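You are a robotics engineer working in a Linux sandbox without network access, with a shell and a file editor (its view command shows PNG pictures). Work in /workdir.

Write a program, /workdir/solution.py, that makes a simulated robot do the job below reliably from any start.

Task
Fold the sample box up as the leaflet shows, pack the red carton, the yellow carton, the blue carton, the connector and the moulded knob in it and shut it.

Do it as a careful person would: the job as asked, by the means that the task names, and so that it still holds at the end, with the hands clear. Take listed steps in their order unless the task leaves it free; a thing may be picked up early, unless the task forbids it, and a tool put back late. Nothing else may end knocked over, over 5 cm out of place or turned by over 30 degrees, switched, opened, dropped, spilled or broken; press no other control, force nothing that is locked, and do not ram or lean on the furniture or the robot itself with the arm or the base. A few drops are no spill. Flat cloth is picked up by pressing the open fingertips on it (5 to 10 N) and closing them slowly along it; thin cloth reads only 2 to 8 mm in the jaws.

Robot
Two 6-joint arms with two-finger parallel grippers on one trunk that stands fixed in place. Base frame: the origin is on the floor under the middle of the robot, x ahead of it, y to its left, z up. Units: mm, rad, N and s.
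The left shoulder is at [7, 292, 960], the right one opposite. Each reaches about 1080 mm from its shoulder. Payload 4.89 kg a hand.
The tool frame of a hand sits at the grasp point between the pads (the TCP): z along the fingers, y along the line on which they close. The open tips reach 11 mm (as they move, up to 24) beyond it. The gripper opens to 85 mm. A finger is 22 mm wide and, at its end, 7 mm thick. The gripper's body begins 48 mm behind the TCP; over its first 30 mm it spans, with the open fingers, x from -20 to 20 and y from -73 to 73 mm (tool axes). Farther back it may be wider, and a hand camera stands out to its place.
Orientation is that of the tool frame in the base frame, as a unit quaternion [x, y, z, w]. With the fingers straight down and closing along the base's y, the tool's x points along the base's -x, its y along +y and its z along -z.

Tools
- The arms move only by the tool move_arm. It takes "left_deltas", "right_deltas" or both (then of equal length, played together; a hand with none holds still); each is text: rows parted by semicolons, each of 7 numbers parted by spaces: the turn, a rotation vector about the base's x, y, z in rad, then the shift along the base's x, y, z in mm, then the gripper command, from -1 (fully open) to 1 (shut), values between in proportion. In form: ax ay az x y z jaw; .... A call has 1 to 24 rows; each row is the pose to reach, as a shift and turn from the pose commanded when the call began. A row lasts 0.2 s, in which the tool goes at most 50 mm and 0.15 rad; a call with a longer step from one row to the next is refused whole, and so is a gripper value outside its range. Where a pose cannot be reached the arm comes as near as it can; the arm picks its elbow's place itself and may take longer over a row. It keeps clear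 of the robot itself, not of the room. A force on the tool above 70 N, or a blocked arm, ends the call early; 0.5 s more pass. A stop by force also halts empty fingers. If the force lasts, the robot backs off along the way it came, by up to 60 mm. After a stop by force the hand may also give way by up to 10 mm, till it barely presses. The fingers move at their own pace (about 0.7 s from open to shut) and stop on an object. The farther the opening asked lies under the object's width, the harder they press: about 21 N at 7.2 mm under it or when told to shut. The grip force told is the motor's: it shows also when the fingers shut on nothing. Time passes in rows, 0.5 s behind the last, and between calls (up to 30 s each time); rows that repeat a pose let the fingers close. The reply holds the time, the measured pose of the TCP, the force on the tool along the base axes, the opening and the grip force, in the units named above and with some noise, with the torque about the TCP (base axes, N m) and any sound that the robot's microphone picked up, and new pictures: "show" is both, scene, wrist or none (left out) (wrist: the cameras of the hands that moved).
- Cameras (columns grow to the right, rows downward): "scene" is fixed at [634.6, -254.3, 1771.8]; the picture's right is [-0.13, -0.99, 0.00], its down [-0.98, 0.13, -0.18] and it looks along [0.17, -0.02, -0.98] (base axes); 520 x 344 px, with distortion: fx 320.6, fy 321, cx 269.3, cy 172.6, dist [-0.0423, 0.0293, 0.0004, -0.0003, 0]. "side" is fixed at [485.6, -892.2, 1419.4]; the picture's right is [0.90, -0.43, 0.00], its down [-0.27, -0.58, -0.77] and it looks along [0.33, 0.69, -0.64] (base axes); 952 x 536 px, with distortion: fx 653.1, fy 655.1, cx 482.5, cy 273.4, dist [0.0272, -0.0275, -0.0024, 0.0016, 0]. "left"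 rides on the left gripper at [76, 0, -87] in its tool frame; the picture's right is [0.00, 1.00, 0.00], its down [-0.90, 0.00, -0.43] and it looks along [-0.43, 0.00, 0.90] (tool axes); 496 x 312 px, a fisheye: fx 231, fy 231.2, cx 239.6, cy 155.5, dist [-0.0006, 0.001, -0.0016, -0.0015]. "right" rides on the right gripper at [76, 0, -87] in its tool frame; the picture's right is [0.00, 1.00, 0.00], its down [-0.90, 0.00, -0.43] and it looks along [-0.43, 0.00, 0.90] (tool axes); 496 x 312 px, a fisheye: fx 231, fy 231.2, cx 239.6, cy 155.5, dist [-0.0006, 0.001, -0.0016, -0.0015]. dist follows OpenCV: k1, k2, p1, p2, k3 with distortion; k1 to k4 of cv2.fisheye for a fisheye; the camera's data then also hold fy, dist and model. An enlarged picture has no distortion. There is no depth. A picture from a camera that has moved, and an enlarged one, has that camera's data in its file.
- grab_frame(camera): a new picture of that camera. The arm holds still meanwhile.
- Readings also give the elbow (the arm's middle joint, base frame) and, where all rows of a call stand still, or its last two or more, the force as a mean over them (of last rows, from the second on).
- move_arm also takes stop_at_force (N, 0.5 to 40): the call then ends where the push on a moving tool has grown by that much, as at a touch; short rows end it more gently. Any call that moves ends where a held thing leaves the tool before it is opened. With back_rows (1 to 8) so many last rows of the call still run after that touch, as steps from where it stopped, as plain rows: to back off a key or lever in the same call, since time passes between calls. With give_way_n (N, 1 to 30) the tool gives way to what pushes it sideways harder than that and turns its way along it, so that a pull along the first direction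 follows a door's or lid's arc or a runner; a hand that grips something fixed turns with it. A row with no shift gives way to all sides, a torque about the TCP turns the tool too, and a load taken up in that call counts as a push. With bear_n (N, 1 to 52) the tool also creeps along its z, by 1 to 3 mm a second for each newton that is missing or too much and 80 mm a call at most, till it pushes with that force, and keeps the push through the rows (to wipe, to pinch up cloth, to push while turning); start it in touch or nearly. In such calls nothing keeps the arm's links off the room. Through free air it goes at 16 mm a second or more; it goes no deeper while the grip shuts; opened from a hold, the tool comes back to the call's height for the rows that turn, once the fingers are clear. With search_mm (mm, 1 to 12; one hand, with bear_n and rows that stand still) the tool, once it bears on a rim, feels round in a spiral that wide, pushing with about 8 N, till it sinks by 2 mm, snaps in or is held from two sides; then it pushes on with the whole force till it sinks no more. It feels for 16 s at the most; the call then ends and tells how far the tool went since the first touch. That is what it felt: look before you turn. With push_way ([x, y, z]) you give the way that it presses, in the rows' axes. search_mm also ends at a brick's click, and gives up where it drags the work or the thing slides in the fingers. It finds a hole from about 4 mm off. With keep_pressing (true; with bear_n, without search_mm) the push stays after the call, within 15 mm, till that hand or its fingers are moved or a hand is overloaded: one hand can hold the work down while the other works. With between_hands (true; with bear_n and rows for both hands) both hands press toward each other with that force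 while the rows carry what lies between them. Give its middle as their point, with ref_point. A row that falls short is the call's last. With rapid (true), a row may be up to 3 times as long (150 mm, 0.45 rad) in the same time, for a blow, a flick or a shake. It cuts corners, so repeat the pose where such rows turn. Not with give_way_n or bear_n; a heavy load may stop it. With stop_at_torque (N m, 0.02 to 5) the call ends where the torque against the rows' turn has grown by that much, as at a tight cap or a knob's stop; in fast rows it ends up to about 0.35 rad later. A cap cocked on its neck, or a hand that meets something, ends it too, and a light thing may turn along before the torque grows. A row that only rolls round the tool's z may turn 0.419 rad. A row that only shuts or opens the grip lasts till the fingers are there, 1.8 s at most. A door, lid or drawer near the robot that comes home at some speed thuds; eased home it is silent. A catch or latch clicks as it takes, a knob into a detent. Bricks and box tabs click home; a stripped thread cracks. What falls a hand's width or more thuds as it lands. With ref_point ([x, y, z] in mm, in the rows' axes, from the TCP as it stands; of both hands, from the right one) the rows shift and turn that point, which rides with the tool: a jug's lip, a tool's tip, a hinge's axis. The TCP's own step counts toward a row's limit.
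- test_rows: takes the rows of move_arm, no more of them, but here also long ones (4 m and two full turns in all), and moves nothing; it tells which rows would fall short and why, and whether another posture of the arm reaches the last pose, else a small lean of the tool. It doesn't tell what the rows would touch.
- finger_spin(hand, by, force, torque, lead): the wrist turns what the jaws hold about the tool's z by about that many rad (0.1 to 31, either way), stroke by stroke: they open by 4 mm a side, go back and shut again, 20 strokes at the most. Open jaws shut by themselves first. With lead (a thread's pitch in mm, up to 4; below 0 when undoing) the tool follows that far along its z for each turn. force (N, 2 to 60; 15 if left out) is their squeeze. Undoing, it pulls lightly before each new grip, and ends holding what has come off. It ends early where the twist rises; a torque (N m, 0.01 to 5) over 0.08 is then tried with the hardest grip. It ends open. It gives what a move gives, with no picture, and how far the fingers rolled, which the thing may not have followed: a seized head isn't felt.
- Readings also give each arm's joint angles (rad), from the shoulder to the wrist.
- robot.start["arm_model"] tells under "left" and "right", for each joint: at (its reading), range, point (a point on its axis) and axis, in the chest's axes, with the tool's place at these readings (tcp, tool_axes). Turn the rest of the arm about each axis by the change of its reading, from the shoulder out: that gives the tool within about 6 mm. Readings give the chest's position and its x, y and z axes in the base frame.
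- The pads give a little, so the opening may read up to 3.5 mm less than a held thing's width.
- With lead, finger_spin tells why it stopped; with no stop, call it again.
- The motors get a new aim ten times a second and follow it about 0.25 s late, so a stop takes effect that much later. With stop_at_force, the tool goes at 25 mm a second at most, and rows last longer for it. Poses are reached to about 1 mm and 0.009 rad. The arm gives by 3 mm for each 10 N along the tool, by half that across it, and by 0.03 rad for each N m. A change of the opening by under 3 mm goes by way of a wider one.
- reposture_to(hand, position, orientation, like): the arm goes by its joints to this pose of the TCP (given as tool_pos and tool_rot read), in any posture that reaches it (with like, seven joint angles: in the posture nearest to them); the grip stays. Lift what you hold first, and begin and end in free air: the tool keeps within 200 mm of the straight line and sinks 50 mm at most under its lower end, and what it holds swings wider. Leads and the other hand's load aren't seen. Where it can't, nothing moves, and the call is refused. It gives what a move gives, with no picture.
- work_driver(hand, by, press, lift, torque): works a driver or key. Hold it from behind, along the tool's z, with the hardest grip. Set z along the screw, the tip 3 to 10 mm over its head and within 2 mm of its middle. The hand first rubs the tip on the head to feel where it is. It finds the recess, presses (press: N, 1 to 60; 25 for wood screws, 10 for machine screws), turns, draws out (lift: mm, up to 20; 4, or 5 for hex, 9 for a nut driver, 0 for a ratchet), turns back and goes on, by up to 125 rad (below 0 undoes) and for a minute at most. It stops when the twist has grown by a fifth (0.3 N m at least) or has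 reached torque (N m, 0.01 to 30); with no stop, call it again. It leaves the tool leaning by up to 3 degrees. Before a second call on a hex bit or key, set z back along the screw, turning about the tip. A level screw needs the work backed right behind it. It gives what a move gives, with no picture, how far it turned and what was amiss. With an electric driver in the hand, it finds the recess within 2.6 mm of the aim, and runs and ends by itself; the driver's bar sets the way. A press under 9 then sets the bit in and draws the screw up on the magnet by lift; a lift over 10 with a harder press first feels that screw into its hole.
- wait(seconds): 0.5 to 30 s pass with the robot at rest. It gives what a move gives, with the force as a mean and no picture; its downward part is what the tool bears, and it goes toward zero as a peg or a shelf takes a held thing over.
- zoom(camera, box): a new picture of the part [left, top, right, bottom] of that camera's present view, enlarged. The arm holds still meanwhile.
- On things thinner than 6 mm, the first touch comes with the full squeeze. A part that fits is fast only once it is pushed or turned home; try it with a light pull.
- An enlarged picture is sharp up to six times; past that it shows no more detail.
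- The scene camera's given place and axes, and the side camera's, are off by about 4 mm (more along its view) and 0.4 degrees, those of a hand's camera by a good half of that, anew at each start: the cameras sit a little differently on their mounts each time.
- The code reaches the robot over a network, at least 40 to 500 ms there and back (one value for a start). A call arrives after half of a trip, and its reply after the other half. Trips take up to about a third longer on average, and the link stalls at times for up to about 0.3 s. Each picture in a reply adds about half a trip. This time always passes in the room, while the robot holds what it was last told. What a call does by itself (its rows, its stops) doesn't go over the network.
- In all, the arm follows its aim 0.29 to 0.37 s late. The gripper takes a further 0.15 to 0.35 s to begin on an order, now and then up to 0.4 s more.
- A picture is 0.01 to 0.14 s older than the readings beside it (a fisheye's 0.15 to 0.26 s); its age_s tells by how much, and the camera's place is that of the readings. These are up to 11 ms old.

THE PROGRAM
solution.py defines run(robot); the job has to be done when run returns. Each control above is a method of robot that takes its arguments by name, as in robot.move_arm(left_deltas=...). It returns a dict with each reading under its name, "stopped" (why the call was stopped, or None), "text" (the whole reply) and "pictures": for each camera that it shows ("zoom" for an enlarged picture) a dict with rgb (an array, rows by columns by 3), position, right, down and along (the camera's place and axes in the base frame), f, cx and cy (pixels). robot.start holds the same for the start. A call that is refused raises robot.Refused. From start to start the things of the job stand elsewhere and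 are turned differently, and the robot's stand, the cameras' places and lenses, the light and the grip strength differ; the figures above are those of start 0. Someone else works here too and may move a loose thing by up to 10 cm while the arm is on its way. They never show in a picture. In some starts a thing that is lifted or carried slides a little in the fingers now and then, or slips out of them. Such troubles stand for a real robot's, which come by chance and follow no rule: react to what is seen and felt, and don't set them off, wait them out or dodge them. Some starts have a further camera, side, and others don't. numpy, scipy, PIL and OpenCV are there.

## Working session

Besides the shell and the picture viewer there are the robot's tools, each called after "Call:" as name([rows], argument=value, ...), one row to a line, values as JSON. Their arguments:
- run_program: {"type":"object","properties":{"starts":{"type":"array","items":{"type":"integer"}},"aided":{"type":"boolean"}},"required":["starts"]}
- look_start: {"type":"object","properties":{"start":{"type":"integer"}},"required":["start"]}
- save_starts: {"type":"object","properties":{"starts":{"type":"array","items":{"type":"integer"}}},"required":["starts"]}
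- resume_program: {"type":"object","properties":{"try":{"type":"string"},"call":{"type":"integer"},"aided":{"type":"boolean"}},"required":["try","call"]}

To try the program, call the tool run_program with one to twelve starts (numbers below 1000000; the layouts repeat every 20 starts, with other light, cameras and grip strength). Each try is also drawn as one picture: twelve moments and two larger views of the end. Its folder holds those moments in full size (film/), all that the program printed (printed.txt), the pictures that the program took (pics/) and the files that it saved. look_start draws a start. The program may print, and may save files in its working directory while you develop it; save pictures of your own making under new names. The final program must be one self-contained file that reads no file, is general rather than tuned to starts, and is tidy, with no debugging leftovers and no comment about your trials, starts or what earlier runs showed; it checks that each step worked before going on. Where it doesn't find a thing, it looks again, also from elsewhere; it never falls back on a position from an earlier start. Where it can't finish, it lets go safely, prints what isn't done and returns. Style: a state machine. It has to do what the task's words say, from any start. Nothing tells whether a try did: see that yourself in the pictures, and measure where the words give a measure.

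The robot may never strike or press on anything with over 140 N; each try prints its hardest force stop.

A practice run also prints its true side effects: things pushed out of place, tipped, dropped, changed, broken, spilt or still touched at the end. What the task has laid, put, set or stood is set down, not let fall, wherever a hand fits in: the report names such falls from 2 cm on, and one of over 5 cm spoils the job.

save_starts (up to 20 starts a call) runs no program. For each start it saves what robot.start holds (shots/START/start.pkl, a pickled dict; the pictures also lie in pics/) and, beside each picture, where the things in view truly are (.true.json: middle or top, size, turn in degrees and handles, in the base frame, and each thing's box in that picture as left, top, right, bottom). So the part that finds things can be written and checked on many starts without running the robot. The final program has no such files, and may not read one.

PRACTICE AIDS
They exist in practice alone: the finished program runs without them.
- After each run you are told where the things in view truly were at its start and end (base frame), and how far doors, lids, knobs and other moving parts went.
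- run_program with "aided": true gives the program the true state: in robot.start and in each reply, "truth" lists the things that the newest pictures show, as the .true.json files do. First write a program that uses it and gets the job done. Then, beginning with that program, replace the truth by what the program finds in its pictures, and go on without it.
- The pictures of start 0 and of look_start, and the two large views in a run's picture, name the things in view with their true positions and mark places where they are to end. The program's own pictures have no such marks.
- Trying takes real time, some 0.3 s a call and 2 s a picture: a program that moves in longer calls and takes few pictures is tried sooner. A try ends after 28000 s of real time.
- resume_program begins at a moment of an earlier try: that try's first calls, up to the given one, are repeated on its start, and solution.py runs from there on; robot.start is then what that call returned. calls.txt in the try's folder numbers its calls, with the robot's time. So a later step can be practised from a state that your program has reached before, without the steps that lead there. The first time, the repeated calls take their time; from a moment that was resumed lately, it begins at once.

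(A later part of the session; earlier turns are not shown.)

```bash
cd /workdir && cat src/job.py | sed -n 420,800p
```

```text
        hand, s = OTHER[holder], -self.side(holder)
        hover, rise, roll = front_path(box, s)
        regrip = regrip_path(box, s) if box.folds['inner'] > 20 else None
        self.approach({holder: side_pinch(holder, 92, 60, 32), hand: regrip[0].shifted(UP * 40) if regrip else hover})
        arms.move({holder: [side_pinch(holder, 92, 7, 32)] + [side_pinch(holder, 86.5, 6, 3, 0)] * 4})
        arms.press([holder], 30, keep=True)
        clicks = arms.clicks
        if regrip:
            arms.move({hand: regrip}, step=12)
        else:
            self.expect({'front': 40})
            arms.move({hand: rise})
            arms.move({hand: roll}, step=8)
        self.expect({'front': 60, 'top': 35, 'inner': 75})
        arms.move({hand: [front_pinch(box, s, 90, 8)] * 3})
        for stage in (((100, 6), (112, 3), (125, 1)), ((135, 0), (145, 0), (155, 0)), ((165, 0), (180, 0))):
            arms.move({hand: [front_pinch(box, s, *x) for x in stage]}, step=4, stop_at_force=25)
        shut = front_pinch(box, s, 180).but(asked=0)
        arms.move({hand: [shut] * 4})
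        # Where the tabs drag on the floor, a lower grip has more leverage.
        for lower in (3, 6):
            if arms.width(hand) > 9.9:
                loose = shut.but(width=arms.width(hand) + 4)
                arms.move({hand: [loose] * 2 + [loose.shifted(-UP * lower)] + [shut.shifted(-UP * lower)] * 4})

        # The holder changes over and presses on the wall's top like a thumb.
        eased = arms.aim[holder].shifted(UP * 11)
        arms.move({holder: [eased] * 3 + [eased.but(width=25)] * 3})
        self.lift(holder)
        self.go({holder: Pose(box.point(-48 * s, -59, 56), self.outward, box.way(-30 * s, 0))})
        for force in (46, 52, 52):
            arms.move({hand: [arms.aim[hand].but(width=9, asked=8)] * 2})
            for _ in range(2):
                arms.press([holder], force, keep=True)
            if arms.clicks > clicks:
                self.box, self.unsure = box.folded(LOCKED), []
                break
            arms.move({holder: [arms.aim[holder].shifted(UP * 20)] * 2})
            arms.move({hand: [arms.aim[hand].but(width=15)] * 2 + [arms.aim[hand].but(width=9, asked=0)] * 4})
        arms.move({hand: [arms.aim[hand].but(width=40)] * 3})
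        self.lift(hand)
        self.lift(holder)
        if not self.box.locked:
            raise Setback('the tabs have not clicked home')
        return 'front_wall'

    def turn_round(self):
        """Turns the tray so that the lid overhangs the table's edge."""
        box = self.look()
        goal = Frame(self.edge.point(self.station, FOR_LID), self.edge.yaw + 180)
        if abs(wrap(goal.yaw - box.yaw)) < 30:
            return 'lid_flaps'
        self.carry(goal, 28)
        return 'turn_round'

    def lid_flaps(self):
        box = self.look()
        flat = [h for h in (self.far, self.near) if box.folds['wing', self.side(h)] < 70]
        if not flat and box.folds['tuck'] > 25:
            return 'back_wall'
        if self.in_place(FOR_LID, 11, turned=180):
            hand = flat[0] if flat else self.near
            s, hold = self.side(hand), self.holder(OTHER[hand], self.edge.local(box.origin)[1] - 20)
            if flat:
                self.sweep(hand, hold, ('wing', s), leaves=91, seconds=4, alongs=(193, 197, 201, 205), top=170,
                           facing=self.outward)
            else:
                self.sweep(hand, hold, 'tuck', leaves=46, seconds=2, alongs=[25 * s], top=115,
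                           facing=heading(box.way(s, 0)))
        return 'lid_flaps'

    def back_wall(self):
        box, arms = self.look(), self.arms
        if box.folds['back'] > 31:
            return 'pack'
        # The wrist leans far out over its side; turning the box keeps it away from the table's right end.
        excess = self.station + (320 if self.far == 'right' else -320) - (self.ends[1] - 150)
        if self.in_place(FOR_BACK, 12, turned=180 - np.clip(excess / 5, 0, 30)):
            hand, s = self.far, self.side(self.far)
            hold = Pose(box.point(-20 * s, -5, 10), heading(box.way(-0.5 * s, -1)), box.way(-20 * s, -10))
            path = back_path(box, s, max(92, self.edge.local(box.point(62 * s, 95))[1] + 95 + 24))
            outside = path[0].shifted(box.way(55 * s, 15, -4))
            self.approach({self.near: hold.shifted(UP * 45), hand: outside.raised(self.table + 60)})
            self.hold_down(self.near, hold)
            self.expect({'back': 44, 'lid': box.folds['lid']})
            arms.move({hand: [outside, path[0].shifted(-UP * 4)] + path}, step=25)
            arms.call('wait', seconds=3)
            arms.move({hand: [path[-1].shifted(box.way(40 * s, 40)), path[-1].shifted(box.way(90 * s, 50, 40))]})
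            self.lift(*HANDS)
        return 'back_wall'

    # ------------------------------------------------------------ states: packing

    def obstacles(self, but):
        return np.concatenate([placed_rim(self.box, slice(None), RIM_PLACES)]
                              + [thing.rim() for name, thing in self.things.items() if name != but])

    def room(self, pose, obstacles):
        """How near a hand comes to the obstacles on its way down to the pose."""
        return min(pose.shifted(UP * z).gap(obstacles) for z in range(0, 150, 12))

    def grasp(self, hand, thing):
        """The grip from above with the most room and the least lean: its cost and its pose, with the jaws open."""
        arms, obstacles, grips = self.arms, self.obstacles(thing.name), []
        for yaw in thing.yaw + np.arange(0, 360, 30 if thing.round else 90):
            across = not thing.round and abs(wrap(yaw - thing.yaw, 180)) > 45
            home, along = arms.homeward(hand, thing.origin), level(yaw)
            way = unit(along * np.sign(home @ along + 1e-6) + 0.4 * home)
            for spare in (20, 10):
                width = thing.size[0 if across else 1] + spare
                # A leaning finger's lower corner needs room over the table.
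                at = lambda lean: [Pose(thing.point(0, 0, 4 + 0.2 * np.linalg.norm(lean)) + 0.1 * lean,
                                        yaw, lean, width)]
                pose, = arms.within_reach(hand, at, way, 40)
                roll, room = abs(arms.roll(hand, pose)), self.room(pose, obstacles)
                grips.append((np.linalg.norm(pose.lean) + 25 * across + (20 - spare) / 2 + 12 * max(0, 5 - room)
                              + 0.03 * roll + 3 * max(0, roll - 130) + 10 * max(0, arms.stretch(hand, [pose]) - REACH),
                              pose))
        return min(grips, key=lambda grip: grip[0])

    def nudge(self, hand, thing):
        """Presses on a thing's top and slides it into the open; one that stands on end falls flat by that.
        In the box, the hand on its side does so while the other holds the front wall."""
        arms, box, obstacles, holds = self.arms, self.box, self.obstacles(thing.name), {}

        def openness(way):
            return sum(min(clearance(thing.footprint() + way * k, obstacles),
                           self.edge.local(thing.origin + way * k)[1] - 30) for k in (9, 18, 27))

        way = max((level(thing.yaw + yaw) for yaw in range(90, 450, 180 if thing.on_end else 30)), key=openness)
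        if box.locked and self.is_inside(thing.name):
            hand = self.far if box.local(thing.origin + 14 * way)[0] * self.side(self.far) > 5 else self.near
            holds = {OTHER[hand]: wall_pinch(box, -self.side(hand), 60, 30)}
        tips = grid(Frame(thing.origin, box.yaw), (-8, 0, 8), (-8, 0, 8), thing.size[2]).reshape(-1, 3)
        pose = min((self.reaching(hand, Pose(tip, heading(box.way(self.side(hand), 0)))) for tip in tips),
                   key=lambda p: apart(p.tip, thing.origin) + 8 * max(0, 4 - self.room(p, obstacles)))
        self.go({hand: pose.raised(self.table + 68)} | holds)
        for holder in holds:
            self.hold_wall(holder)
        if arms.move({hand: [pose.but(tip=[*pose.tip[:2], self.table + 12])]}, step=4, stop_at_force=5):
            arms.move({hand: [arms.aim[hand].shifted(way * k - UP * 3) for k in (0, 28)]}, step=7)
        self.lift(hand)
        for holder, over in holds.items():
            arms.move({holder: [arms.aim[holder].but(width=over.width)] * 4 + [over]})

    def pick(self, hand, name):
        """Grips a thing and lifts it. Returns the pose in which the hand gripped it."""
        arms, thing = self.arms, self.look_at(hand, name)
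        pose, at_box = self.grasp(hand, thing)[1], self.box.beyond_floor(thing.origin) < 40
        if thing.on_end or self.room(pose, self.obstacles(name)) < 2 or at_box and self.missed == name:
            self.missed = None
            self.nudge(hand, thing)
            raise Setback(f'the {name} lay where the jaws could not take it')
        self.missed = name
        view, = self.go({hand: pose.shifted(UP * 60)}, look=True)
        score, thing = fit_thing(view, thing, 8)
        pose = self.grasp(hand, thing)[1]
        if score < 0.22 or thing.on_end or self.room(pose, self.obstacles(name)) < 1:
            raise Setback(f'the {name} does not lie as it seemed to')
        self.things[name] = thing
        width = thing.size[0 if abs(wrap(pose.facing - thing.yaw, 180)) > 45 else 1]
        grip = pose.but(width=width, asked=0)
        arms.move({hand: [pose.shifted(UP * 60)] + [pose.shifted(UP * (46 if at_box else thing.size[2] + 4))] * 2},
                  step=25)
        arms.settle(hand)
        if arms.move({hand: [pose]}, step=5, stop_at_force=8):
            raise Setback(f'a finger has met something at the {name}')
        arms.move({hand: [grip] * 5})
        if not -4 < arms.width(hand) - width < 2.2:
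            raise Setback(f'the {name} is not in the jaws')
        self.missed = None
        return grip

    def put(self, hand, name, grip, stations, goal):
        """Carries the gripped thing through the stations, each a place and a height, and sets it down at the goal."""
        arms, thing = self.arms, self.things[name]
        ends = [grip.carried(thing, Frame(goal.origin, goal.yaw + flip)) for flip in (0, 180)]
        end = min(ends, key=lambda p: abs(arms.roll(hand, p)) + max(0, arms.stretch(hand, [p]) - REACH))
        path = [self.reaching(hand, grip.but(tip=[*place[:2], grip.tip[2] + z])) for place, z in stations]
        arms.move({hand: path + [end.shifted(UP * (stations[-1][1] - goal.origin[2] + thing.origin[2]))] * 2},
                  carrying=True)
        self.things[name] = thing.at(goal)
        arms.move({hand: [end.shifted(UP * 24)] * 2}, step=20, carrying=True)
        arms.settle(hand)
        arms.move({hand: [end.shifted(-UP * 4)]}, step=4, carrying=True, stop_at_force=4)
        arms.move({hand: [arms.aim[hand].but(width=grip.width + 8)] * 4})
        self.lift(hand)

    def put_aside(self, name, keep_clear):
        """Moves a thing to a free place that the nearer hand reaches well."""
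        thing = self.things[name]
        hand = min(HANDS, key=lambda h: self.grasp(h, thing)[0] + 3 * (h == self.far))
        self.go({OTHER[hand]: self.aside(OTHER[hand])})
        grip = self.pick(hand, name)
        thing, others = self.things[name], [t for n, t in self.things.items() if n != name]
        places = grid(self.edge, np.arange(self.ends[0] + 45, self.ends[1] - 45, 10.0), np.arange(45, 380, 10.0))

        def cost(place):
            room = min([clearance(keep_clear, [place]) + 10] + [apart(place, t.origin) - 15 for t in others])
            return (apart(place, thing.origin) + 20 * max(0, 60 - room)
                    + sum(5 * max(0, apart(place, self.arms.base[h]) - 895) for h in (hand, self.near)))

        goal = Frame(min(places.reshape(-1, 3), key=cost), thing.yaw)
        self.put(hand, name, grip, [(thing.origin, 28)], goal)

    def is_inside(self, name):
        return name in self.things and self.box.beyond_floor(self.things[name].origin) < 0

    def is_packed(self, name):
        """Whether the thing has been set down in its place, or at least lies in the box when it will not go there."""
        if not self.is_inside(name):
            return False
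        thing = self.things[name]
        in_place = name in self.set_down and apart(thing.origin, self.slot(name).origin) < 12
        harmless = self.tries[name] > 5 and not thing.on_end
        return self.tries[name] > 8 or self.margin(thing) > 0 and (in_place or harmless)

    def margin(self, thing):
        """How well a thing in the box keeps out of the way of the lid's flaps."""
        return min(-clearance(FREE_FLOOR, [corner]) for corner in self.box.local(thing.footprint()))

    def slot(self, name, shift=0.0):
        u, v, yaw = SLOTS[name]
        return Frame(self.box.point(u * self.side(self.far) + shift, v, CARD), self.box.yaw + yaw)

    def free_slot(self, name):
        """The thing's place in the box, shifted as far as its neighbours there need."""
        neighbours = [thing.rim() for other, thing in self.things.items() if other != name and self.is_inside(other)]

        def cost(shift):
            thing = self.things[name].at(self.slot(name, shift))
            room = min([self.margin(thing) + 2] + [clearance(thing.footprint(), rim) for rim in neighbours])
            return abs(shift) + 5 * max(0, 6 - room)

        return self.slot(name, min(range(-8, 9), key=cost))

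    def check_contents(self):
        """Looks into the box for the things that should be there."""
        inside = list(filter(self.is_inside, SIZES))
        if inside:
            view = self.view_over(self.near, self.box.origin)
            for name in inside:
                self.spot(view, name, grid(self.box, np.arange(-88, 89, 4.0), np.arange(-64, 65, 4.0), CARD))

    def pack(self):
        box, hand = self.look(), self.near
        if self.pinches > 4:
            self.press_wall()
            return 'pack'
        if self.edge.local(box.origin)[1] < FOR_BACK - 16:
            self.carry(Frame(box.origin + self.edge.way(0, 30), box.yaw))
            return 'pack'
        self.go({self.far: self.aside(self.far)})
        self.check_contents()
        loose = [name for name in SIZES if not self.is_packed(name)]
        if not loose:
            return 'shut'
        name = loose[0]
        if name not in self.things:
            self.look_at(hand, name)
            return 'pack'
        if self.grasp(hand, self.things[name])[0] > 24 and apart(self.things[name].origin, self.arms.base[hand]) > 900:
            self.put_aside(name, box.corners())
            return 'pack'
        self.tries[name] += self.is_inside(name)
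        grip = self.pick(hand, name)
        self.set_down.discard(name)
        thing, slot = self.things[name], self.free_slot(name)
        goal = Frame(slot.origin, slot.yaw + (thing.yaw - grip.facing) * thing.round)
        # The thing travels low and round the raised lid.
        here = box.local(thing.origin)
        wide = np.sign(here[0]) * max(abs(here[0]), 195)
        stations = [(thing.origin, 28)] + [(box.point(wide, v), 28) for v in (here[1], 0) if here[1] > 30]
        gate = box.point(np.clip(here[0], -140, 140), np.clip(here[1], -115, 0))
        stations = [(thing.origin, 30)] if self.is_inside(name) else stations + [(gate, 40), (gate, 52)]
        self.put(hand, name, grip, stations, goal)
        self.set_down.add(name)
        return 'pack'

    # ------------------------------------------------------------ states: shutting

    def shutting_place(self):
        """Where both arms have room to work across the box, and their wrists stay within the table's right end."""
        left = 1 if self.near == 'left' else -1
        along, distance, _ = self.edge.local([757, 171 * left, 0])
        place = self.edge.point(min(along, self.ends[1] - 335), max(distance, 95))
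        return Frame(place, heading(self.arms.homeward(self.near, place)) - 90 + 20 * left)

    def shut(self):
        """One hand brings the lid over and bends its tuck in; the other keeps the box from sliding."""
        box, arms, hand, helper = self.look(), self.arms, self.near, self.far
        if box.shut:
            return 'press_front'
        s = self.side(hand)
        if box.lid_slope > 140:
            self.approach({hand: straddle(box, s, (-10, 85), (-58, 86)), helper: self.aside(helper)})
            self.press_lid(hand, box)
            return 'shut'
        goal = self.shutting_place()
        if apart(goal.origin, box.origin) > 30 or abs(wrap(goal.yaw - box.yaw)) > 8:
            self.carry(goal)
            return 'shut'
        push = [lid_push(box, s, way) for way in np.linspace(box.lid_slope, max(box.lid_slope, 120), 8)]
        behind = push[0].shifted(box.way(0, 18, -6))
        self.approach({helper: wall_pinch(box, -s, 60, 30), hand: behind.raised(self.headroom)})
        self.hold_wall(helper)
        self.expect({'back': 50, 'lid': 35, 'tuck': 50})
        cradle = [lid_cradle(box, s, *stage) for stage in ((42, 38, 36, 20, 4), (43, 50, 36, 16, 4))]
        arms.move({hand: [behind] + push + cradle}, step=25)

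        # The helper changes to behind the back wall, out of the way of the wings.
        backstop = lambda u, v, z: Pose(box.point(-u * s, v, z), heading(box.way(0, 1)), box.way(0, 32), 70)
        opened = lambda z, u, v: wall_pinch(box, -s, z, 20).shifted(box.way(-u * s, v))
        arms.move({helper: [opened(31, 0, 0)] * 3 + [opened(45, 12, 0), opened(80, 90, -10)]})
        arms.settle(helper)
        stages = ((48, 50, 38, 17, 4), (53, 50, 40, 18, 3), (58, 50, 42, 19, 2), (63, 50, 44, 20, 1), (68, 50, 45, 20))
        arms.move({hand: [lid_cradle(box, s, *stage) for stage in stages],
                   helper: [backstop(200, 0, 90), backstop(200, 110, 60)]})
        arms.move({helper: [backstop(20, 100, 31)] + [backstop(20, 78, 31)] * 2})

        # Bending the tuck pushes the box back against the helper.
        arms.settle(*HANDS)
        held = box.at(Frame(box.point(0, box.local(arms.aim[helper].tip)[1] - 75), box.yaw))
        for stage in ((68, 70, 42, 21), (68, 95, 37, 21), (68, 110, 34, 21), (68, 122, 32, 21),
                      (74, 119, 32, 21), (79, 115, 34, 18), (83, 110, 40, 11)):
            arms.move({hand: [lid_cradle(held, s, *stage)] * 2}, step=5)
        self.press_lid(hand, held)
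        arms.move({helper: [backstop(20, 100, 35), backstop(200, 110, 130)]})
        arms.call('wait', seconds=4)
        return 'shut'

    def press_lid(self, hand, box):
        """Presses the lid home, its tuck being in, and takes the hand away."""
        arms, s = self.arms, self.side(hand)
        self.expect({'back': 88, 'lid': 92, 'tuck': 86})
        arms.move({hand: [straddle(box, s, (-10, 51), (-58, 52)), straddle(box, s, (-15, 41), (-66, 49))]},
                  step=4, stop_at_force=12)
        arms.call('wait', seconds=3)
        off = arms.aim[hand].shifted(UP * 25)
        arms.move({hand: [off, off.shifted(box.way(160 * s, 0, 100))]})

    def press_front(self):
        self.look()
        self.press_wall()
        self.expect({'back': 88, 'lid': 92})
        if not self.look().shut:
            return 'shut'
        self.go({h: self.aside(h) for h in HANDS})
        return 'done'


STEPS = {'find': 'finding the blank', 'calibrate': 'measuring the blank', 'make_room': 'bringing the blank to the edge',
         'sides': 'raising the sides', 'ears': 'turning the ears in', 'front_wall': 'locking the front wall',
         'turn_round': 'turning the tray round', 'lid_flaps': 'raising the flaps of the lid',
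         'back_wall': 'raising the back wall', 'pack': 'packing the things', 'shut': 'shutting the lid',
         'press_front': 'pressing the front wall down'}
VISITS = {'pack': 30, 'lid_flaps': 11, 'sides': 10}


def run(robot):
    """Goes from state to state. After a setback the hands let go, and the state begins anew with a look."""
    job, state, visits = Job(robot), 'find', Counter()
    while state != 'done' and visits[state] < VISITS.get(state, 7):
        visits[state] += 1
        try:
            state = getattr(job, state)()
        except (Setback, robot.Refused) as trouble:
            print(f'Trouble in {STEPS[state]}: {trouble}')
            try:
                job.let_go()
            except (Setback, robot.Refused) as more:
                print(f'Trouble in letting go: {more}')
    if state == 'done':
        print('The box is folded, packed and shut.')
    else:
        print('Not done:', ', '.join(list(STEPS.values())[list(STEPS).index(state):]) + '.')
```

```bash
cd /workdir && cat src/motion.py
```

```text
"""Folds the sample box, packs it and shuts it.

The box is followed as a model of panels and creases that is fitted to the hand cameras' pictures. Flaps are lifted
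from below where they overhang the table's edge, and are bent past their place because the card springs back.
Lengths are in mm and angles in degrees.
"""
import re
from collections import Counter

import cv2
import numpy as np
from scipy import ndimage
from scipy.spatial.transform import Rotation

UP = np.array([0.0, 0.0, 1.0])
HANDS = ('left', 'right')
OTHER = {'left': 'right', 'right': 'left'}


class Setback(Exception):
    """A step did not work."""


# ---------------------------------------------------------------- geometry

def unit(v):
    v = np.asarray(v, float)
    return v / np.linalg.norm(v)


def turn(axis, degrees):
    return Rotation.from_rotvec(unit(axis) * np.radians(degrees)).as_matrix()


def wrap(degrees, period=360):
    return (degrees + period / 2) % period - period / 2


def heading(v):
    return np.degrees(np.arctan2(v[1], v[0]))


def planar(degrees):
    return np.array([np.cos(np.radians(degrees)), np.sin(np.radians(degrees))])


def level(degrees):
    return np.array([*planar(degrees), 0.0])


def apart(a, b):
    return np.hypot(a[0] - b[0], a[1] - b[1])


def clearance(polygon, points):
    """The least distance of the points from the polygon's convex hull, seen from above; negative inside."""
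    hull = cv2.convexHull(np.float32(polygon)[:, :2].copy())
    return min((-cv2.pointPolygonTest(hull, (float(p[0]), float(p[1])), True) for p in points), default=np.inf)


class Frame:
    """A frame on the table top: u and v lie in it, z is the height over it."""

    def __init__(self, origin, yaw):
        self.origin, self.yaw = np.array(origin, float), wrap(yaw)
        self.R = np.stack([level(yaw), level(yaw + 90), UP], 1)

    def point(self, u, v, z=0.0):
        return self.origin + self.way(u, v, z)

    def way(self, u, v, z=0.0):
        return self.R @ np.array([u, v, z], float)

    def local(self, p):
        return (np.asarray(p, float) - self.origin) @ self.R


# ---------------------------------------------------------------- moving

# The wrist's greatest distance from the shoulder, and its least from the shoulder's axis.
REACH, CLOSEST = 910.0, 295.0


def tip_length(width):
    """How far the fingertips reach beyond the TCP at this opening."""
    return float(np.interp(width, [0, 10, 20, 40, 60, 75, 85], [24, 24, 23.7, 22, 18.5, 14.5, 11]))


class Pose:
    """A hand's pose: the middle between its fingertips, the way its camera faces while it is upright,
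    the lean of its body (a level vector), its opening and the opening asked of it."""

    def __init__(self, tip, facing, lean=(0, 0, 0), width=0.0, asked=None):
        self.tip, self.facing, self.lean = np.array(tip, float), facing, np.array(lean, float)
        self.width, self.asked = width, width if asked is None else asked

    @classmethod
    def from_axes(cls, tip, R, width):
        body = -R[:, 2]
        lean = level(heading(body)) * np.degrees(np.arccos(np.clip(body[2], -1, 1)))
        tilt = Rotation.from_rotvec(np.radians(np.cross(UP, lean))).as_matrix()
        return cls(tip, heading(tilt.T @ R[:, 0]), lean, width)

    @property
    def R(self):
        tilt = Rotation.from_rotvec(np.radians(np.cross(UP, self.lean))).as_matrix()
        return tilt @ np.stack([level(self.facing), level(self.facing - 90), -UP], 1)

    @property
    def tcp(self):
        return self.tip - self.R[:, 2] * tip_length(self.width)

    @property
    def wrist(self):
        return self.tcp - 242 * self.R[:, 2]

    def but(self, **changes):
        values = dict(tip=self.tip, facing=self.facing, lean=self.lean, width=self.width)
        if 'width' not in changes:
            values['asked'] = self.asked
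        return Pose(**(values | changes))

    def shifted(self, by):
        return self.but(tip=self.tip + by)

    def raised(self, height):
        return self.but(tip=[*self.tip[:2], max(self.tip[2], height)])

    def carried(self, start, end):
        """This pose as it rides along with a frame that goes from start to end."""
        return self.but(tip=end.point(*start.local(self.tip)), facing=self.facing + end.yaw - start.yaw,
                        lean=end.R @ start.R.T @ self.lean)

    def fingers(self, step=1.0):
        """Points on the edges of both fingers, from the middle of their tips."""
        back = np.arange(0, 60, step)
        thick = np.interp(back, [0, 6.9, 7, 30, 52, 60], [7, 7, 13, 15, 33, 39])
        wide = np.where(back < 7, 11, 14)
        return np.concatenate([np.stack([x * wide, side * (self.width / 2 + y * thick), -back], 1)
                               for x in (-1, 0, 1) for side in (-1, 1) for y in (0, 1)]) @ self.R.T

    def gap(self, points):
        """The least distance from the points to the fingers, the space between them, the body and the camera."""
        half, local = self.width / 2, (points - self.tip) @ self.R
        local[:, 1] = np.abs(local[:, 1])
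        blocks = np.array([[(-11, 0, -7), (11, half + 7, 0)], [(-14, 0, -32), (14, half + 14, -7)],
                           [(-14, 0, -46), (14, half + 22, -32)], [(-20, 0, -110), (20, 73, -58)],
                           [(-14, 0, -58), (14, half + 33, -46)], [(-55, 0, -200), (100, 38, -105)]])
        outside = np.maximum(blocks[:, 0] - local[:, None], local[:, None] - blocks[:, 1])
        return np.linalg.norm(np.maximum(outside, 0), axis=2).min()


class Arms:
    """Moves the two hands through lists of poses and keeps the newest readings."""

    def __init__(self, robot):
        self.robot, self.reading, self.calls, self.clicks = robot, dict(robot.start), 0, 0
        chest, axes = np.array(robot.start['chest position']), np.array(robot.start['chest axes'])
        self.base = {h: chest + np.array(robot.start['arm_model'][h]['point'][0]) @ axes for h in HANDS}
        self.aim = {h: self.pose(h, min(self.width(h), 85.0)) for h in HANDS}

    def call(self, name, **arguments):
        reply = getattr(self.robot, name)(**arguments)
        self.reading.update(reply)
        self.calls += 1
        self.clicks += reply['text'].count('click')
        return reply

    def width(self, hand):
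        return self.reading[hand + '_gripper_width']

    def bearing(self, hand):
        """How hard the hand presses down."""
        return self.reading[hand + '_wrist_force'][2]

    def pose(self, hand, width=None):
        R = Rotation.from_quat(self.reading[hand + '_tool_rot']).as_matrix()
        width = self.aim[hand].width if width is None else width
        return Pose.from_axes(self.reading[hand + '_tool_pos'] + R[:, 2] * tip_length(width), R, width)

    def settle(self, *hands):
        """Takes the measured pose as the commanded one; right when the hand bears no load."""
        for hand in hands:
            self.aim[hand] = self.pose(hand).but(asked=self.aim[hand].asked)

    def homeward(self, hand, point):
        return level(heading(self.base[hand] - point))

    def roll(self, hand, pose):
        """The wrist's roll: zero when the camera faces the arm's own base."""
        return wrap(pose.facing - heading(self.base[hand] - pose.tip))

    def stretch(self, hand, poses):
        """The greatest distance of the wrist from the shoulder, with what a lean takes from the arm's length."""
        return max(np.linalg.norm(p.wrist - self.base[hand]) + 70 * (1 + p.R[2, 2]) for p in poses)

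    def within_reach(self, hand, path, way, most=30):
        """The poses path(lean) for the least lean along this way with which the arm reaches them all."""
        for degrees in range(0, most + 1, 2):
            poses = path(way * degrees)
            if self.stretch(hand, poses) <= REACH:
                break
        return poses

    def spin(self, hand, a, b):
        """The turn from one pose's facing to the other's that keeps the wrist's roll in range."""
        swing = wrap(heading(self.base[hand] - b.tip) - heading(self.base[hand] - a.tip))
        return self.roll(hand, b) - self.roll(hand, a) + swing

    def rows_needed(self, hand, a, b, step):
        angle = np.radians(np.hypot(self.spin(hand, a, b), np.linalg.norm(b.lean - a.lean)) * 1.1)
        distance = np.linalg.norm(b.tcp - a.tcp)
        return max(1, int(np.ceil(max(distance / step, (distance + 24 * angle) / 47, angle / 0.145))))

    def rows_between(self, hand, a, b, count):
        mix = lambda p, q, k: p + (q - p) * k / count
        return [Pose(mix(a.tip, b.tip, k), mix(a.facing, a.facing + self.spin(hand, a, b), k), mix(a.lean, b.lean, k),
                     mix(a.width, b.width, k), b.asked if k == count else mix(a.asked, b.asked, k))
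                for k in range(1, count + 1)]

    def rows_through(self, paths, step):
        """The poses of all rows. Hands with equally many poses reach each of them together."""
        legs = {h: list(zip([self.aim[h]] + poses, poses)) for h, poses in paths.items()}
        counts = {h: [self.rows_needed(h, a, b, step) for a, b in legs[h]] for h in paths}
        if len({len(poses) for poses in paths.values()}) == 1:
            counts = dict.fromkeys(paths, np.max(list(counts.values()), 0))
        return {h: [row for (a, b), count in zip(legs[h], counts[h]) for row in self.rows_between(h, a, b, count)]
                for h in paths}

    def row(self, hand, pose):
        start = self.aim[hand]
        jaw = np.clip(1 - 2 * pose.asked / 85, -1, 1)
        values = [*Rotation.from_matrix(pose.R @ start.R.T).as_rotvec(), *(pose.tcp - start.tcp), jaw]
        return ' '.join('%.5f' % x for x in values)

    def move(self, paths, step=44.0, carrying=False, retreating=False, show=None, **options):
        """Runs each hand through its poses. Returns whether a touch (stop_at_force) ended the motion early.
        A blocked arm goes back the way it came."""
        starts, rows = dict(self.aim), self.rows_through(paths, step)
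        count = max(len(r) for r in rows.values())
        for first in range(0, count, 24):
            batch = {h: [r[min(k, len(r) - 1)] for k in range(first, min(count, first + 24))]
                     for h, r in rows.items()}
            deltas = {h + '_deltas': '; '.join(self.row(h, p) for p in r) for h, r in batch.items()}
            pictures = {'show': show} if show and first + 24 >= count else {}
            reply = self.call('move_arm', **deltas, **options, **pictures)
            stopped, short = reply['stopped'], 'out of reach' in reply['text']
            if not stopped and not short:
                self.aim.update({h: r[-1] for h, r in batch.items()})
                continue
            found = re.search(r'stopped in row (\d+)', reply['text'])
            done = first + (int(found[1]) if found else 24)
            rest = {h: r[min(done, len(r) - 1):] for h, r in rows.items()}
            self.aim.update({h: r[0] for h, r in rest.items()})
            self.settle(*paths)
            if stopped and 'left the tool' in stopped and not carrying:
                return self.move(rest, step, carrying, retreating, show, **options)
            if stopped and 'blocked' in stopped and not retreating:
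                self.move({h: [p.but(width=self.aim[h].width, asked=self.aim[h].asked)
                               for p in r[:max(0, done - 3)][::-1] + [starts[h]]] for h, r in rows.items()},
                          retreating=True)
                raise Setback(stopped)
            if stopped and 'left the tool' not in stopped and 'stop_at_force' in options:
                return True
            raise Setback(stopped or 'a pose is out of reach')
        return False

    def press(self, hands, force, keep=False, depth=16):
        """Presses straight down where the hands stand, on something that is at most this far below."""
        lowest = {h: self.pose(h).tip[2] - depth for h in hands}
        for _ in range(5):
            self.move({h: [self.aim[h]] * 6 for h in hands}, bear_n=force, push_way=[0, 0, -1],
                      **({'keep_pressing': True} if keep else {}))
            if any(self.pose(h).tip[2] < lowest[h] for h in hands):
                break
            if all(self.bearing(h) > 0.6 * force for h in hands):
                return
        raise Setback('nothing bears the hand where it presses')
```

```bash
cd /workdir && cat src/model.py | sed -n 1,120p; grep -n "SIZES\|on_end" src/vision.py
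```

```text
# ---------------------------------------------------------------- the box and the things to pack

CARD = 3.0


def mirrored(half):
    return half + [(-u, v) for u, v in reversed(half)]


def blank_panels():
    """Each panel of the flat blank: its parent, a point of its crease, the way it runs from there, its outline."""
    panels = {
        'floor': (None, (0, 0), (0, 1), mirrored([(86.5, -64), (86.5, 64)])),
        'front': ('floor', (0, -64), (0, -1), mirrored([(88.3, -105), (88.3, -64)])),
        'top': ('front', (0, -105), (0, -1), mirrored([(84.5, -111.7), (84.5, -105)])),
        'inner': ('top', (0, -111.7), (0, -1), mirrored([(30.5, -149.6), (33, -152.5), (63, -152.5), (65.5, -149.6),
                                                         (81.7, -149.6), (84, -111.7)])),
        'back': ('floor', (0, 64), (0, 1), mirrored([(86.8, 64), (86.8, 105)])),
        'lid': ('back', (0, 105), (0, 1), mirrored([(83.3, 105), (83.3, 223)])),
        'tuck': ('lid', (0, 223), (0, 1), mirrored([(77.2, 223), (67.3, 256)]))}
    for s in (1, -1):
        flip = lambda outline: [(s * u, v) for u, v in outline[::s]]
        panels['side', s] = ('floor', (86.5 * s, 0), (s, 0), flip([(86.5, -61.5), (127.8, -61.5), (127.8, 61.5),
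                                                                   (86.5, 61.5)]))
        panels['ear', s, -1] = (('side', s), (0, -60.7), (0, -1), flip([(90.3, -113), (116, -113), (126.2, -92.7),
                                                                        (126.2, -60.7), (90.3, -60.7)]))
        panels['ear', s, 1] = (('side', s), (0, 60.7), (0, 1), flip([(90.3, 60.7), (126.2, 60.7), (126.2, 91),
                                                                     (116.5, 109.4), (90.3, 109.4)]))
        panels['wing', s] = ('lid', (81.8 * s, 0), (s, 0), flip([(81.8, 111.5), (89.5, 112.6), (95.5, 117), (103, 125),
                                                                 (109, 134.7), (115.2, 148.3), (115.2, 204),
                                                                 (81.8, 217)]))
    return panels


PANELS = blank_panels()
# The creases that stay as they are once the front wall's tabs are home.
LOCKED = {name: 89.0 for name in [('side', 1), ('side', -1), ('ear', 1, -1), ('ear', -1, -1), 'front', 'top', 'inner']}


class Box(Frame):
    """The sample box: the frame of its floor (v points to the lid) and the angle of each crease."""

    def __init__(self, origin, yaw, folds=None):
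        super().__init__(origin, yaw)
        self.folds = {name: 0.0 for name in PANELS} | (folds or {})

    @property
    def locked(self):
        return all(self.folds[name] == angle for name, angle in LOCKED.items())

    @property
    def lid_slope(self):
        """0 while the lid lies flat and open, 180 when it is shut."""
        return self.folds['back'] + self.folds['lid']

    @property
    def shut(self):
        return self.lid_slope > 171

    def at(self, frame):
        return Box(frame.origin, frame.yaw, self.folds)

    def folded(self, folds):
        return Box(self.origin, self.yaw, self.folds | folds)

    def placements(self):
        """For each panel, the turn and shift that take its flat mid-plane to where it is now."""
        placed = {None: (self.R, self.point(0, 0, CARD / 2))}
        for name, (parent, crease, run, _) in PANELS.items():
            (c, s), out, crease = planar(self.folds[name]), np.array([*run, 0.0]), np.array([*crease, 0.0])
            fold = np.eye(3) + (c - 1) * (np.outer(out, out) + np.outer(UP, UP)) \
                + s * (np.outer(UP, out) - np.outer(out, UP))
            R, t = placed[parent]
            placed[name] = (R @ fold, t + R @ (crease - fold @ crease))
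        del placed[None]
        return placed

    def outlines(self, offset=0.0):
        return {name: np.array([(u, v, offset) for u, v in PANELS[name][3]]) @ R.T + t
                for name, (R, t) in self.placements().items()}

    def corners(self):
        return np.concatenate(list(self.outlines().values()))

    def beyond_floor(self, point):
        """How far outside the floor a point is, seen from above; negative inside."""
        return clearance(PANELS['floor'][3], [self.local(point)])


SIZES = {'red carton': (42, 30, 17), 'yellow carton': (42, 30, 17), 'blue carton': (42, 30, 17),
         'connector': (46, 18, 17), 'moulded knob': (32, 32, 16)}


class Thing(Frame):
    """One of the things to pack, as it lies: u runs along its longer level side."""

    def __init__(self, name, origin, yaw, size=None):
        super().__init__(origin, yaw)
        self.name, self.size = name, size or SIZES[name]
        self.round, self.on_end = 'knob' in name, self.size[2] > self.size[0]

    def at(self, frame):
        return Thing(self.name, frame.origin, frame.yaw, self.size)

    def corners(self):
        a, b, height = self.size
        ring = [planar(k * 22.5) * a / 2 for k in range(16)] if self.round else rectangle(a, b)
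        return np.array([self.point(u, v, z) for z in (0, height) for u, v in ring])

    def footprint(self):
        return self.corners()[:16 if self.round else 4]

    def rim(self):
        top = self.footprint() + UP * self.size[2]
        return np.concatenate([top + (np.roll(top, 1, 0) - top) * k / 6 for k in range(6)])


def rectangle(length, width):
    return [(-length / 2, -width / 2), (length / 2, -width / 2), (length / 2, width / 2), (-length / 2, width / 2)]
268:    response, (a, b, c) = view.response(guess.name), SIZES[guess.name]
```

```bash
cd /workdir && ls runs | tail -15; ls runs/062_start624; cat lg.sh; cat dev/x5.py
```

```text
059_start612
060_start612
061_start612
062_start620
062_start621
062_start622
062_start623
062_start624
062_start625
062_start626
062_start627
062_start628
062_start631
062_start633
062_start637
calls.txt
film
film.png
log.txt
pics
printed.txt
s000_find.pkl
s006_calibrate.pkl
s011_make_room.pkl
s016_sides.pkl
s022_sides.pkl
s030_sides.pkl
s038_sides.pkl
s039_ears.pkl
s049_ears.pkl
s060_ears.pkl
s061_front_wall.pkl
s066_front_wall.pkl
s087_front_wall.pkl
s088_turn_round.pkl
s094_turn_round.pkl
s096_lid_flaps.pkl
s103_lid_flaps.pkl
s111_lid_flaps.pkl
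s119_lid_flaps.pkl
s120_back_wall.pkl
s125_back_wall.pkl
s133_back_wall.pkl
s134_pack.pkl
s145_pack.pkl
s156_pack.pkl
s164_pack.pkl
s172_pack.pkl
s180_pack.pkl
s188_pack.pkl
s196_pack.pkl
s204_pack.pkl
s212_pack.pkl
s220_pack.pkl
s228_pack.pkl
s236_pack.pkl
s249_pack.pkl
s262_pack.pkl
s277_pack.pkl
s290_pack.pkl
s303_pack.pkl
s316_pack.pkl
s328_pack.pkl
s341_pack.pkl
s352_pack.pkl
s358_pack.pkl
s371_pack.pkl
s382_pack.pkl
s395_pack.pkl
s409_pack.pkl
s422_pack.pkl
s435_pack.pkl
s450_pack.pkl
solution.py
v001_calib.pkl
v002_search.pkl
v003_search.pkl
v004_search.pkl
v005_search.pkl
v006_search.pkl
v007_search.pkl
v008_search.pkl
v009_search.pkl
v010_search.pkl
v011_search.pkl
v012_search.pkl
v013_search.pkl
v014_search.pkl
v015_search.pkl
v016_search.pkl
v017_guard.pkl
v018_look.pkl
v019_guard.pkl
v020_look.pkl
v021_guard.pkl
v022_look.pkl
v023_guard.pkl
v024_look.pkl
v025_guard.pkl
v026_look.pkl
v027_guard.pkl
v028_look.pkl
v029_guard.pkl
v030_look.pkl
v031_guard.pkl
v032_look.pkl
v033_guard.pkl
v034_look.pkl
v035_guard.pkl
v036_look.pkl
v037_guard.pkl
v038_look.pkl
v039_guard.pkl
v040_look.pkl
v041_guard.pkl
v042_look.pkl
v043_guard.pkl
v044_look.pkl
v045_search.pkl
v046_fit.pkl
v047_fit.pkl
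v048_look.pkl
v049_search.pkl
v050_search.pkl
v051_search.pkl
v052_fit.pkl
v053_look.pkl
v054_search.pkl
v055_fit.pkl
v056_look.pkl
v057_search.pkl
v058_fit.pkl
v059_look.pkl
v060_search.pkl
v061_fit.pkl
v062_look.pkl
v063_search.pkl
v064_fit.pkl
v065_look.pkl
v066_search.pkl
v067_fit.pkl
v068_look.pkl
v069_search.pkl
v070_fit.pkl
v071_look.pkl
v072_search.pkl
v073_fit.pkl
v074_look.pkl
v075_search.pkl
v076_fit.pkl
v077_look.pkl
v078_search.pkl
v079_fit.pkl
v080_look.pkl
v081_search.pkl
v082_fit.pkl
v083_look.pkl
v084_search.pkl
v085_fit.pkl
v086_fit.pkl
v087_look.pkl
v088_search.pkl
v089_fit.pkl
v090_search.pkl
v091_fit.pkl
v092_fit.pkl
v093_look.pkl
v094_search.pkl
v095_fit.pkl
v096_search.pkl
v097_search.pkl
v098_search.pkl
v099_fit.pkl
v100_look.pkl
v101_search.pkl
v102_fit.pkl
v103_search.pkl
v104_fit.pkl
v105_search.pkl
v106_fit.pkl
v107_fit.pkl
v108_look.pkl
v109_search.pkl
v110_fit.pkl
v111_search.pkl
v112_fit.pkl
v113_search.pkl
v114_fit.pkl
v115_fit.pkl
v116_look.pkl
v117_search.pkl
v118_fit.pkl
v119_search.pkl
v120_fit.pkl
v121_search.pkl
v122_fit.pkl
v123_fit.pkl
v124_look.pkl
v125_search.pkl
v126_fit.pkl
v127_search.pkl
v128_fit.pkl
v129_search.pkl
v130_fit.pkl
v131_search.pkl
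v132_fit.pkl
v133_look.pkl
v134_search.pkl
v135_fit.pkl
v136_search.pkl
v137_fit.pkl
v138_search.pkl
v139_fit.pkl
v140_search.pkl
v141_fit.pkl
v142_fit.pkl
v143_look.pkl
v144_search.pkl
v145_fit.pkl
v146_search.pkl
v147_fit.pkl
v148_search.pkl
v149_fit.pkl
v150_search.pkl
v151_fit.pkl
v152_look.pkl
v153_guard.pkl
v154_look.pkl
v155_search.pkl
v156_fit.pkl
v157_search.pkl
v158_fit.pkl
v159_search.pkl
v160_fit.pkl
v161_search.pkl
v162_fit.pkl
v163_fit.pkl
v164_look.pkl
v165_search.pkl
v166_fit.pkl
v167_search.pkl
v168_fit.pkl
v169_search.pkl
v170_fit.pkl
v171_search.pkl
v172_fit.pkl
v173_look.pkl
v174_search.pkl
v175_fit.pkl
v176_search.pkl
v177_fit.pkl
v178_search.pkl
v179_fit.pkl
v180_search.pkl
v181_fit.pkl
v182_fit.pkl
v183_look.pkl
v184_search.pkl
v185_fit.pkl
v186_search.pkl
v187_fit.pkl
v188_search.pkl
v189_fit.pkl
v190_search.pkl
v191_search.pkl
v192_search.pkl
v193_fit.pkl
v194_look.pkl
v195_search.pkl
v196_fit.pkl
v197_search.pkl
v198_fit.pkl
v199_search.pkl
v200_fit.pkl
v201_search.pkl
v202_fit.pkl
v203_search.pkl
v204_fit.pkl
v205_fit.pkl
v206_look.pkl
v207_search.pkl
v208_fit.pkl
v209_search.pkl
v210_fit.pkl
v211_search.pkl
v212_fit.pkl
v213_search.pkl
v214_fit.pkl
v215_search.pkl
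v216_fit.pkl
v217_fit.pkl
v218_look.pkl
v219_search.pkl
v220_fit.pkl
v221_search.pkl
v222_fit.pkl
v223_search.pkl
v224_fit.pkl
v225_search.pkl
v226_fit.pkl
v227_search.pkl
v228_search.pkl
v229_search.pkl
v230_fit.pkl
v231_look.pkl
v232_search.pkl
v233_fit.pkl
v234_search.pkl
v235_fit.pkl
v236_search.pkl
v237_fit.pkl
v238_search.pkl
v239_fit.pkl
v240_search.pkl
v241_fit.pkl
v242_search.pkl
v243_fit.pkl
#!/bin/bash
cd /workdir; for d in $(ls -d runs/*|tail -${1:-1}); do echo $d; python3 dev/brief.py $d/log.txt; done; date

DONE=set()
def seed(): return int(JOB[0].first_poses['right'].tip[0]*10+JOB[0].first_poses['left'].tip[2]*7)
def once(key):
    if key in DONE: return False
    DONE.add(key); return True
NOW=[None]
_put=Job.put
def put(s,hand,name,*a):
    NOW[0]=name if OPT.get('was')=='pack' and not s.is_inside(name) else None
    try: return _put(s,hand,name,*a)
    finally: NOW[0]=None
Job.put=put
_mv=Arms.move
def _move(s,paths,step=44.0,*a,**k):
    if NOW[0] and k.get('carrying') and step==44.0 and once(NOW[0]):
        h=next(iter(paths)); rows=s.rows_through(paths,step)[h]; B=JOB[0].box
        near=[i for i,r in enumerate(rows) if abs(B.local(r.tip)[0])<135 and abs(B.local(r.tip)[1])<112] or [len(rows)-2]
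        i=int(np.random.default_rng(seed()+len(DONE)).choice(near[:max(1,len(near)-1)]))
        log('## INJECT drop',NOW[0],'row',i,'of',len(rows),B.local(rows[i].tip))
        out=rows[:i]+[r.but(width=r.width+12) for r in rows[i:i+2]]
        try: _mv(s,{h:out+[out[-1]]},47,carrying=True)
        except Setback as e: log('## INJECT ended',e)
        _mv(s,{h:[s.aim[h].but(width=rows[0].width,asked=0)]*4})
        T=TRUTH.get(NOW[0])
        raise Setback('injected drop')
    return _mv(s,paths,step,*a,**k)
Arms.move=_move
_drag=Job.drag
def drag(s,frames):
    if once('drag') and seed()%2==0:
        st=s.arms.stretch; n=2+seed()//2%2; B=s.box
        limit=(0,0,-20,-110)[n]
        log('## INJECT drag fallback',limit)
        def stretch(hand,poses):
            if hand==s.far and len(poses)==len(frames) and B.local(poses[0].tip)[1]>limit: return 9999
            return st(hand,poses)
        s.arms.stretch=stretch
        try: return _drag(s,frames)
        finally: del s.arms.stretch
    return _drag(s,frames)
Job.drag=drag
```

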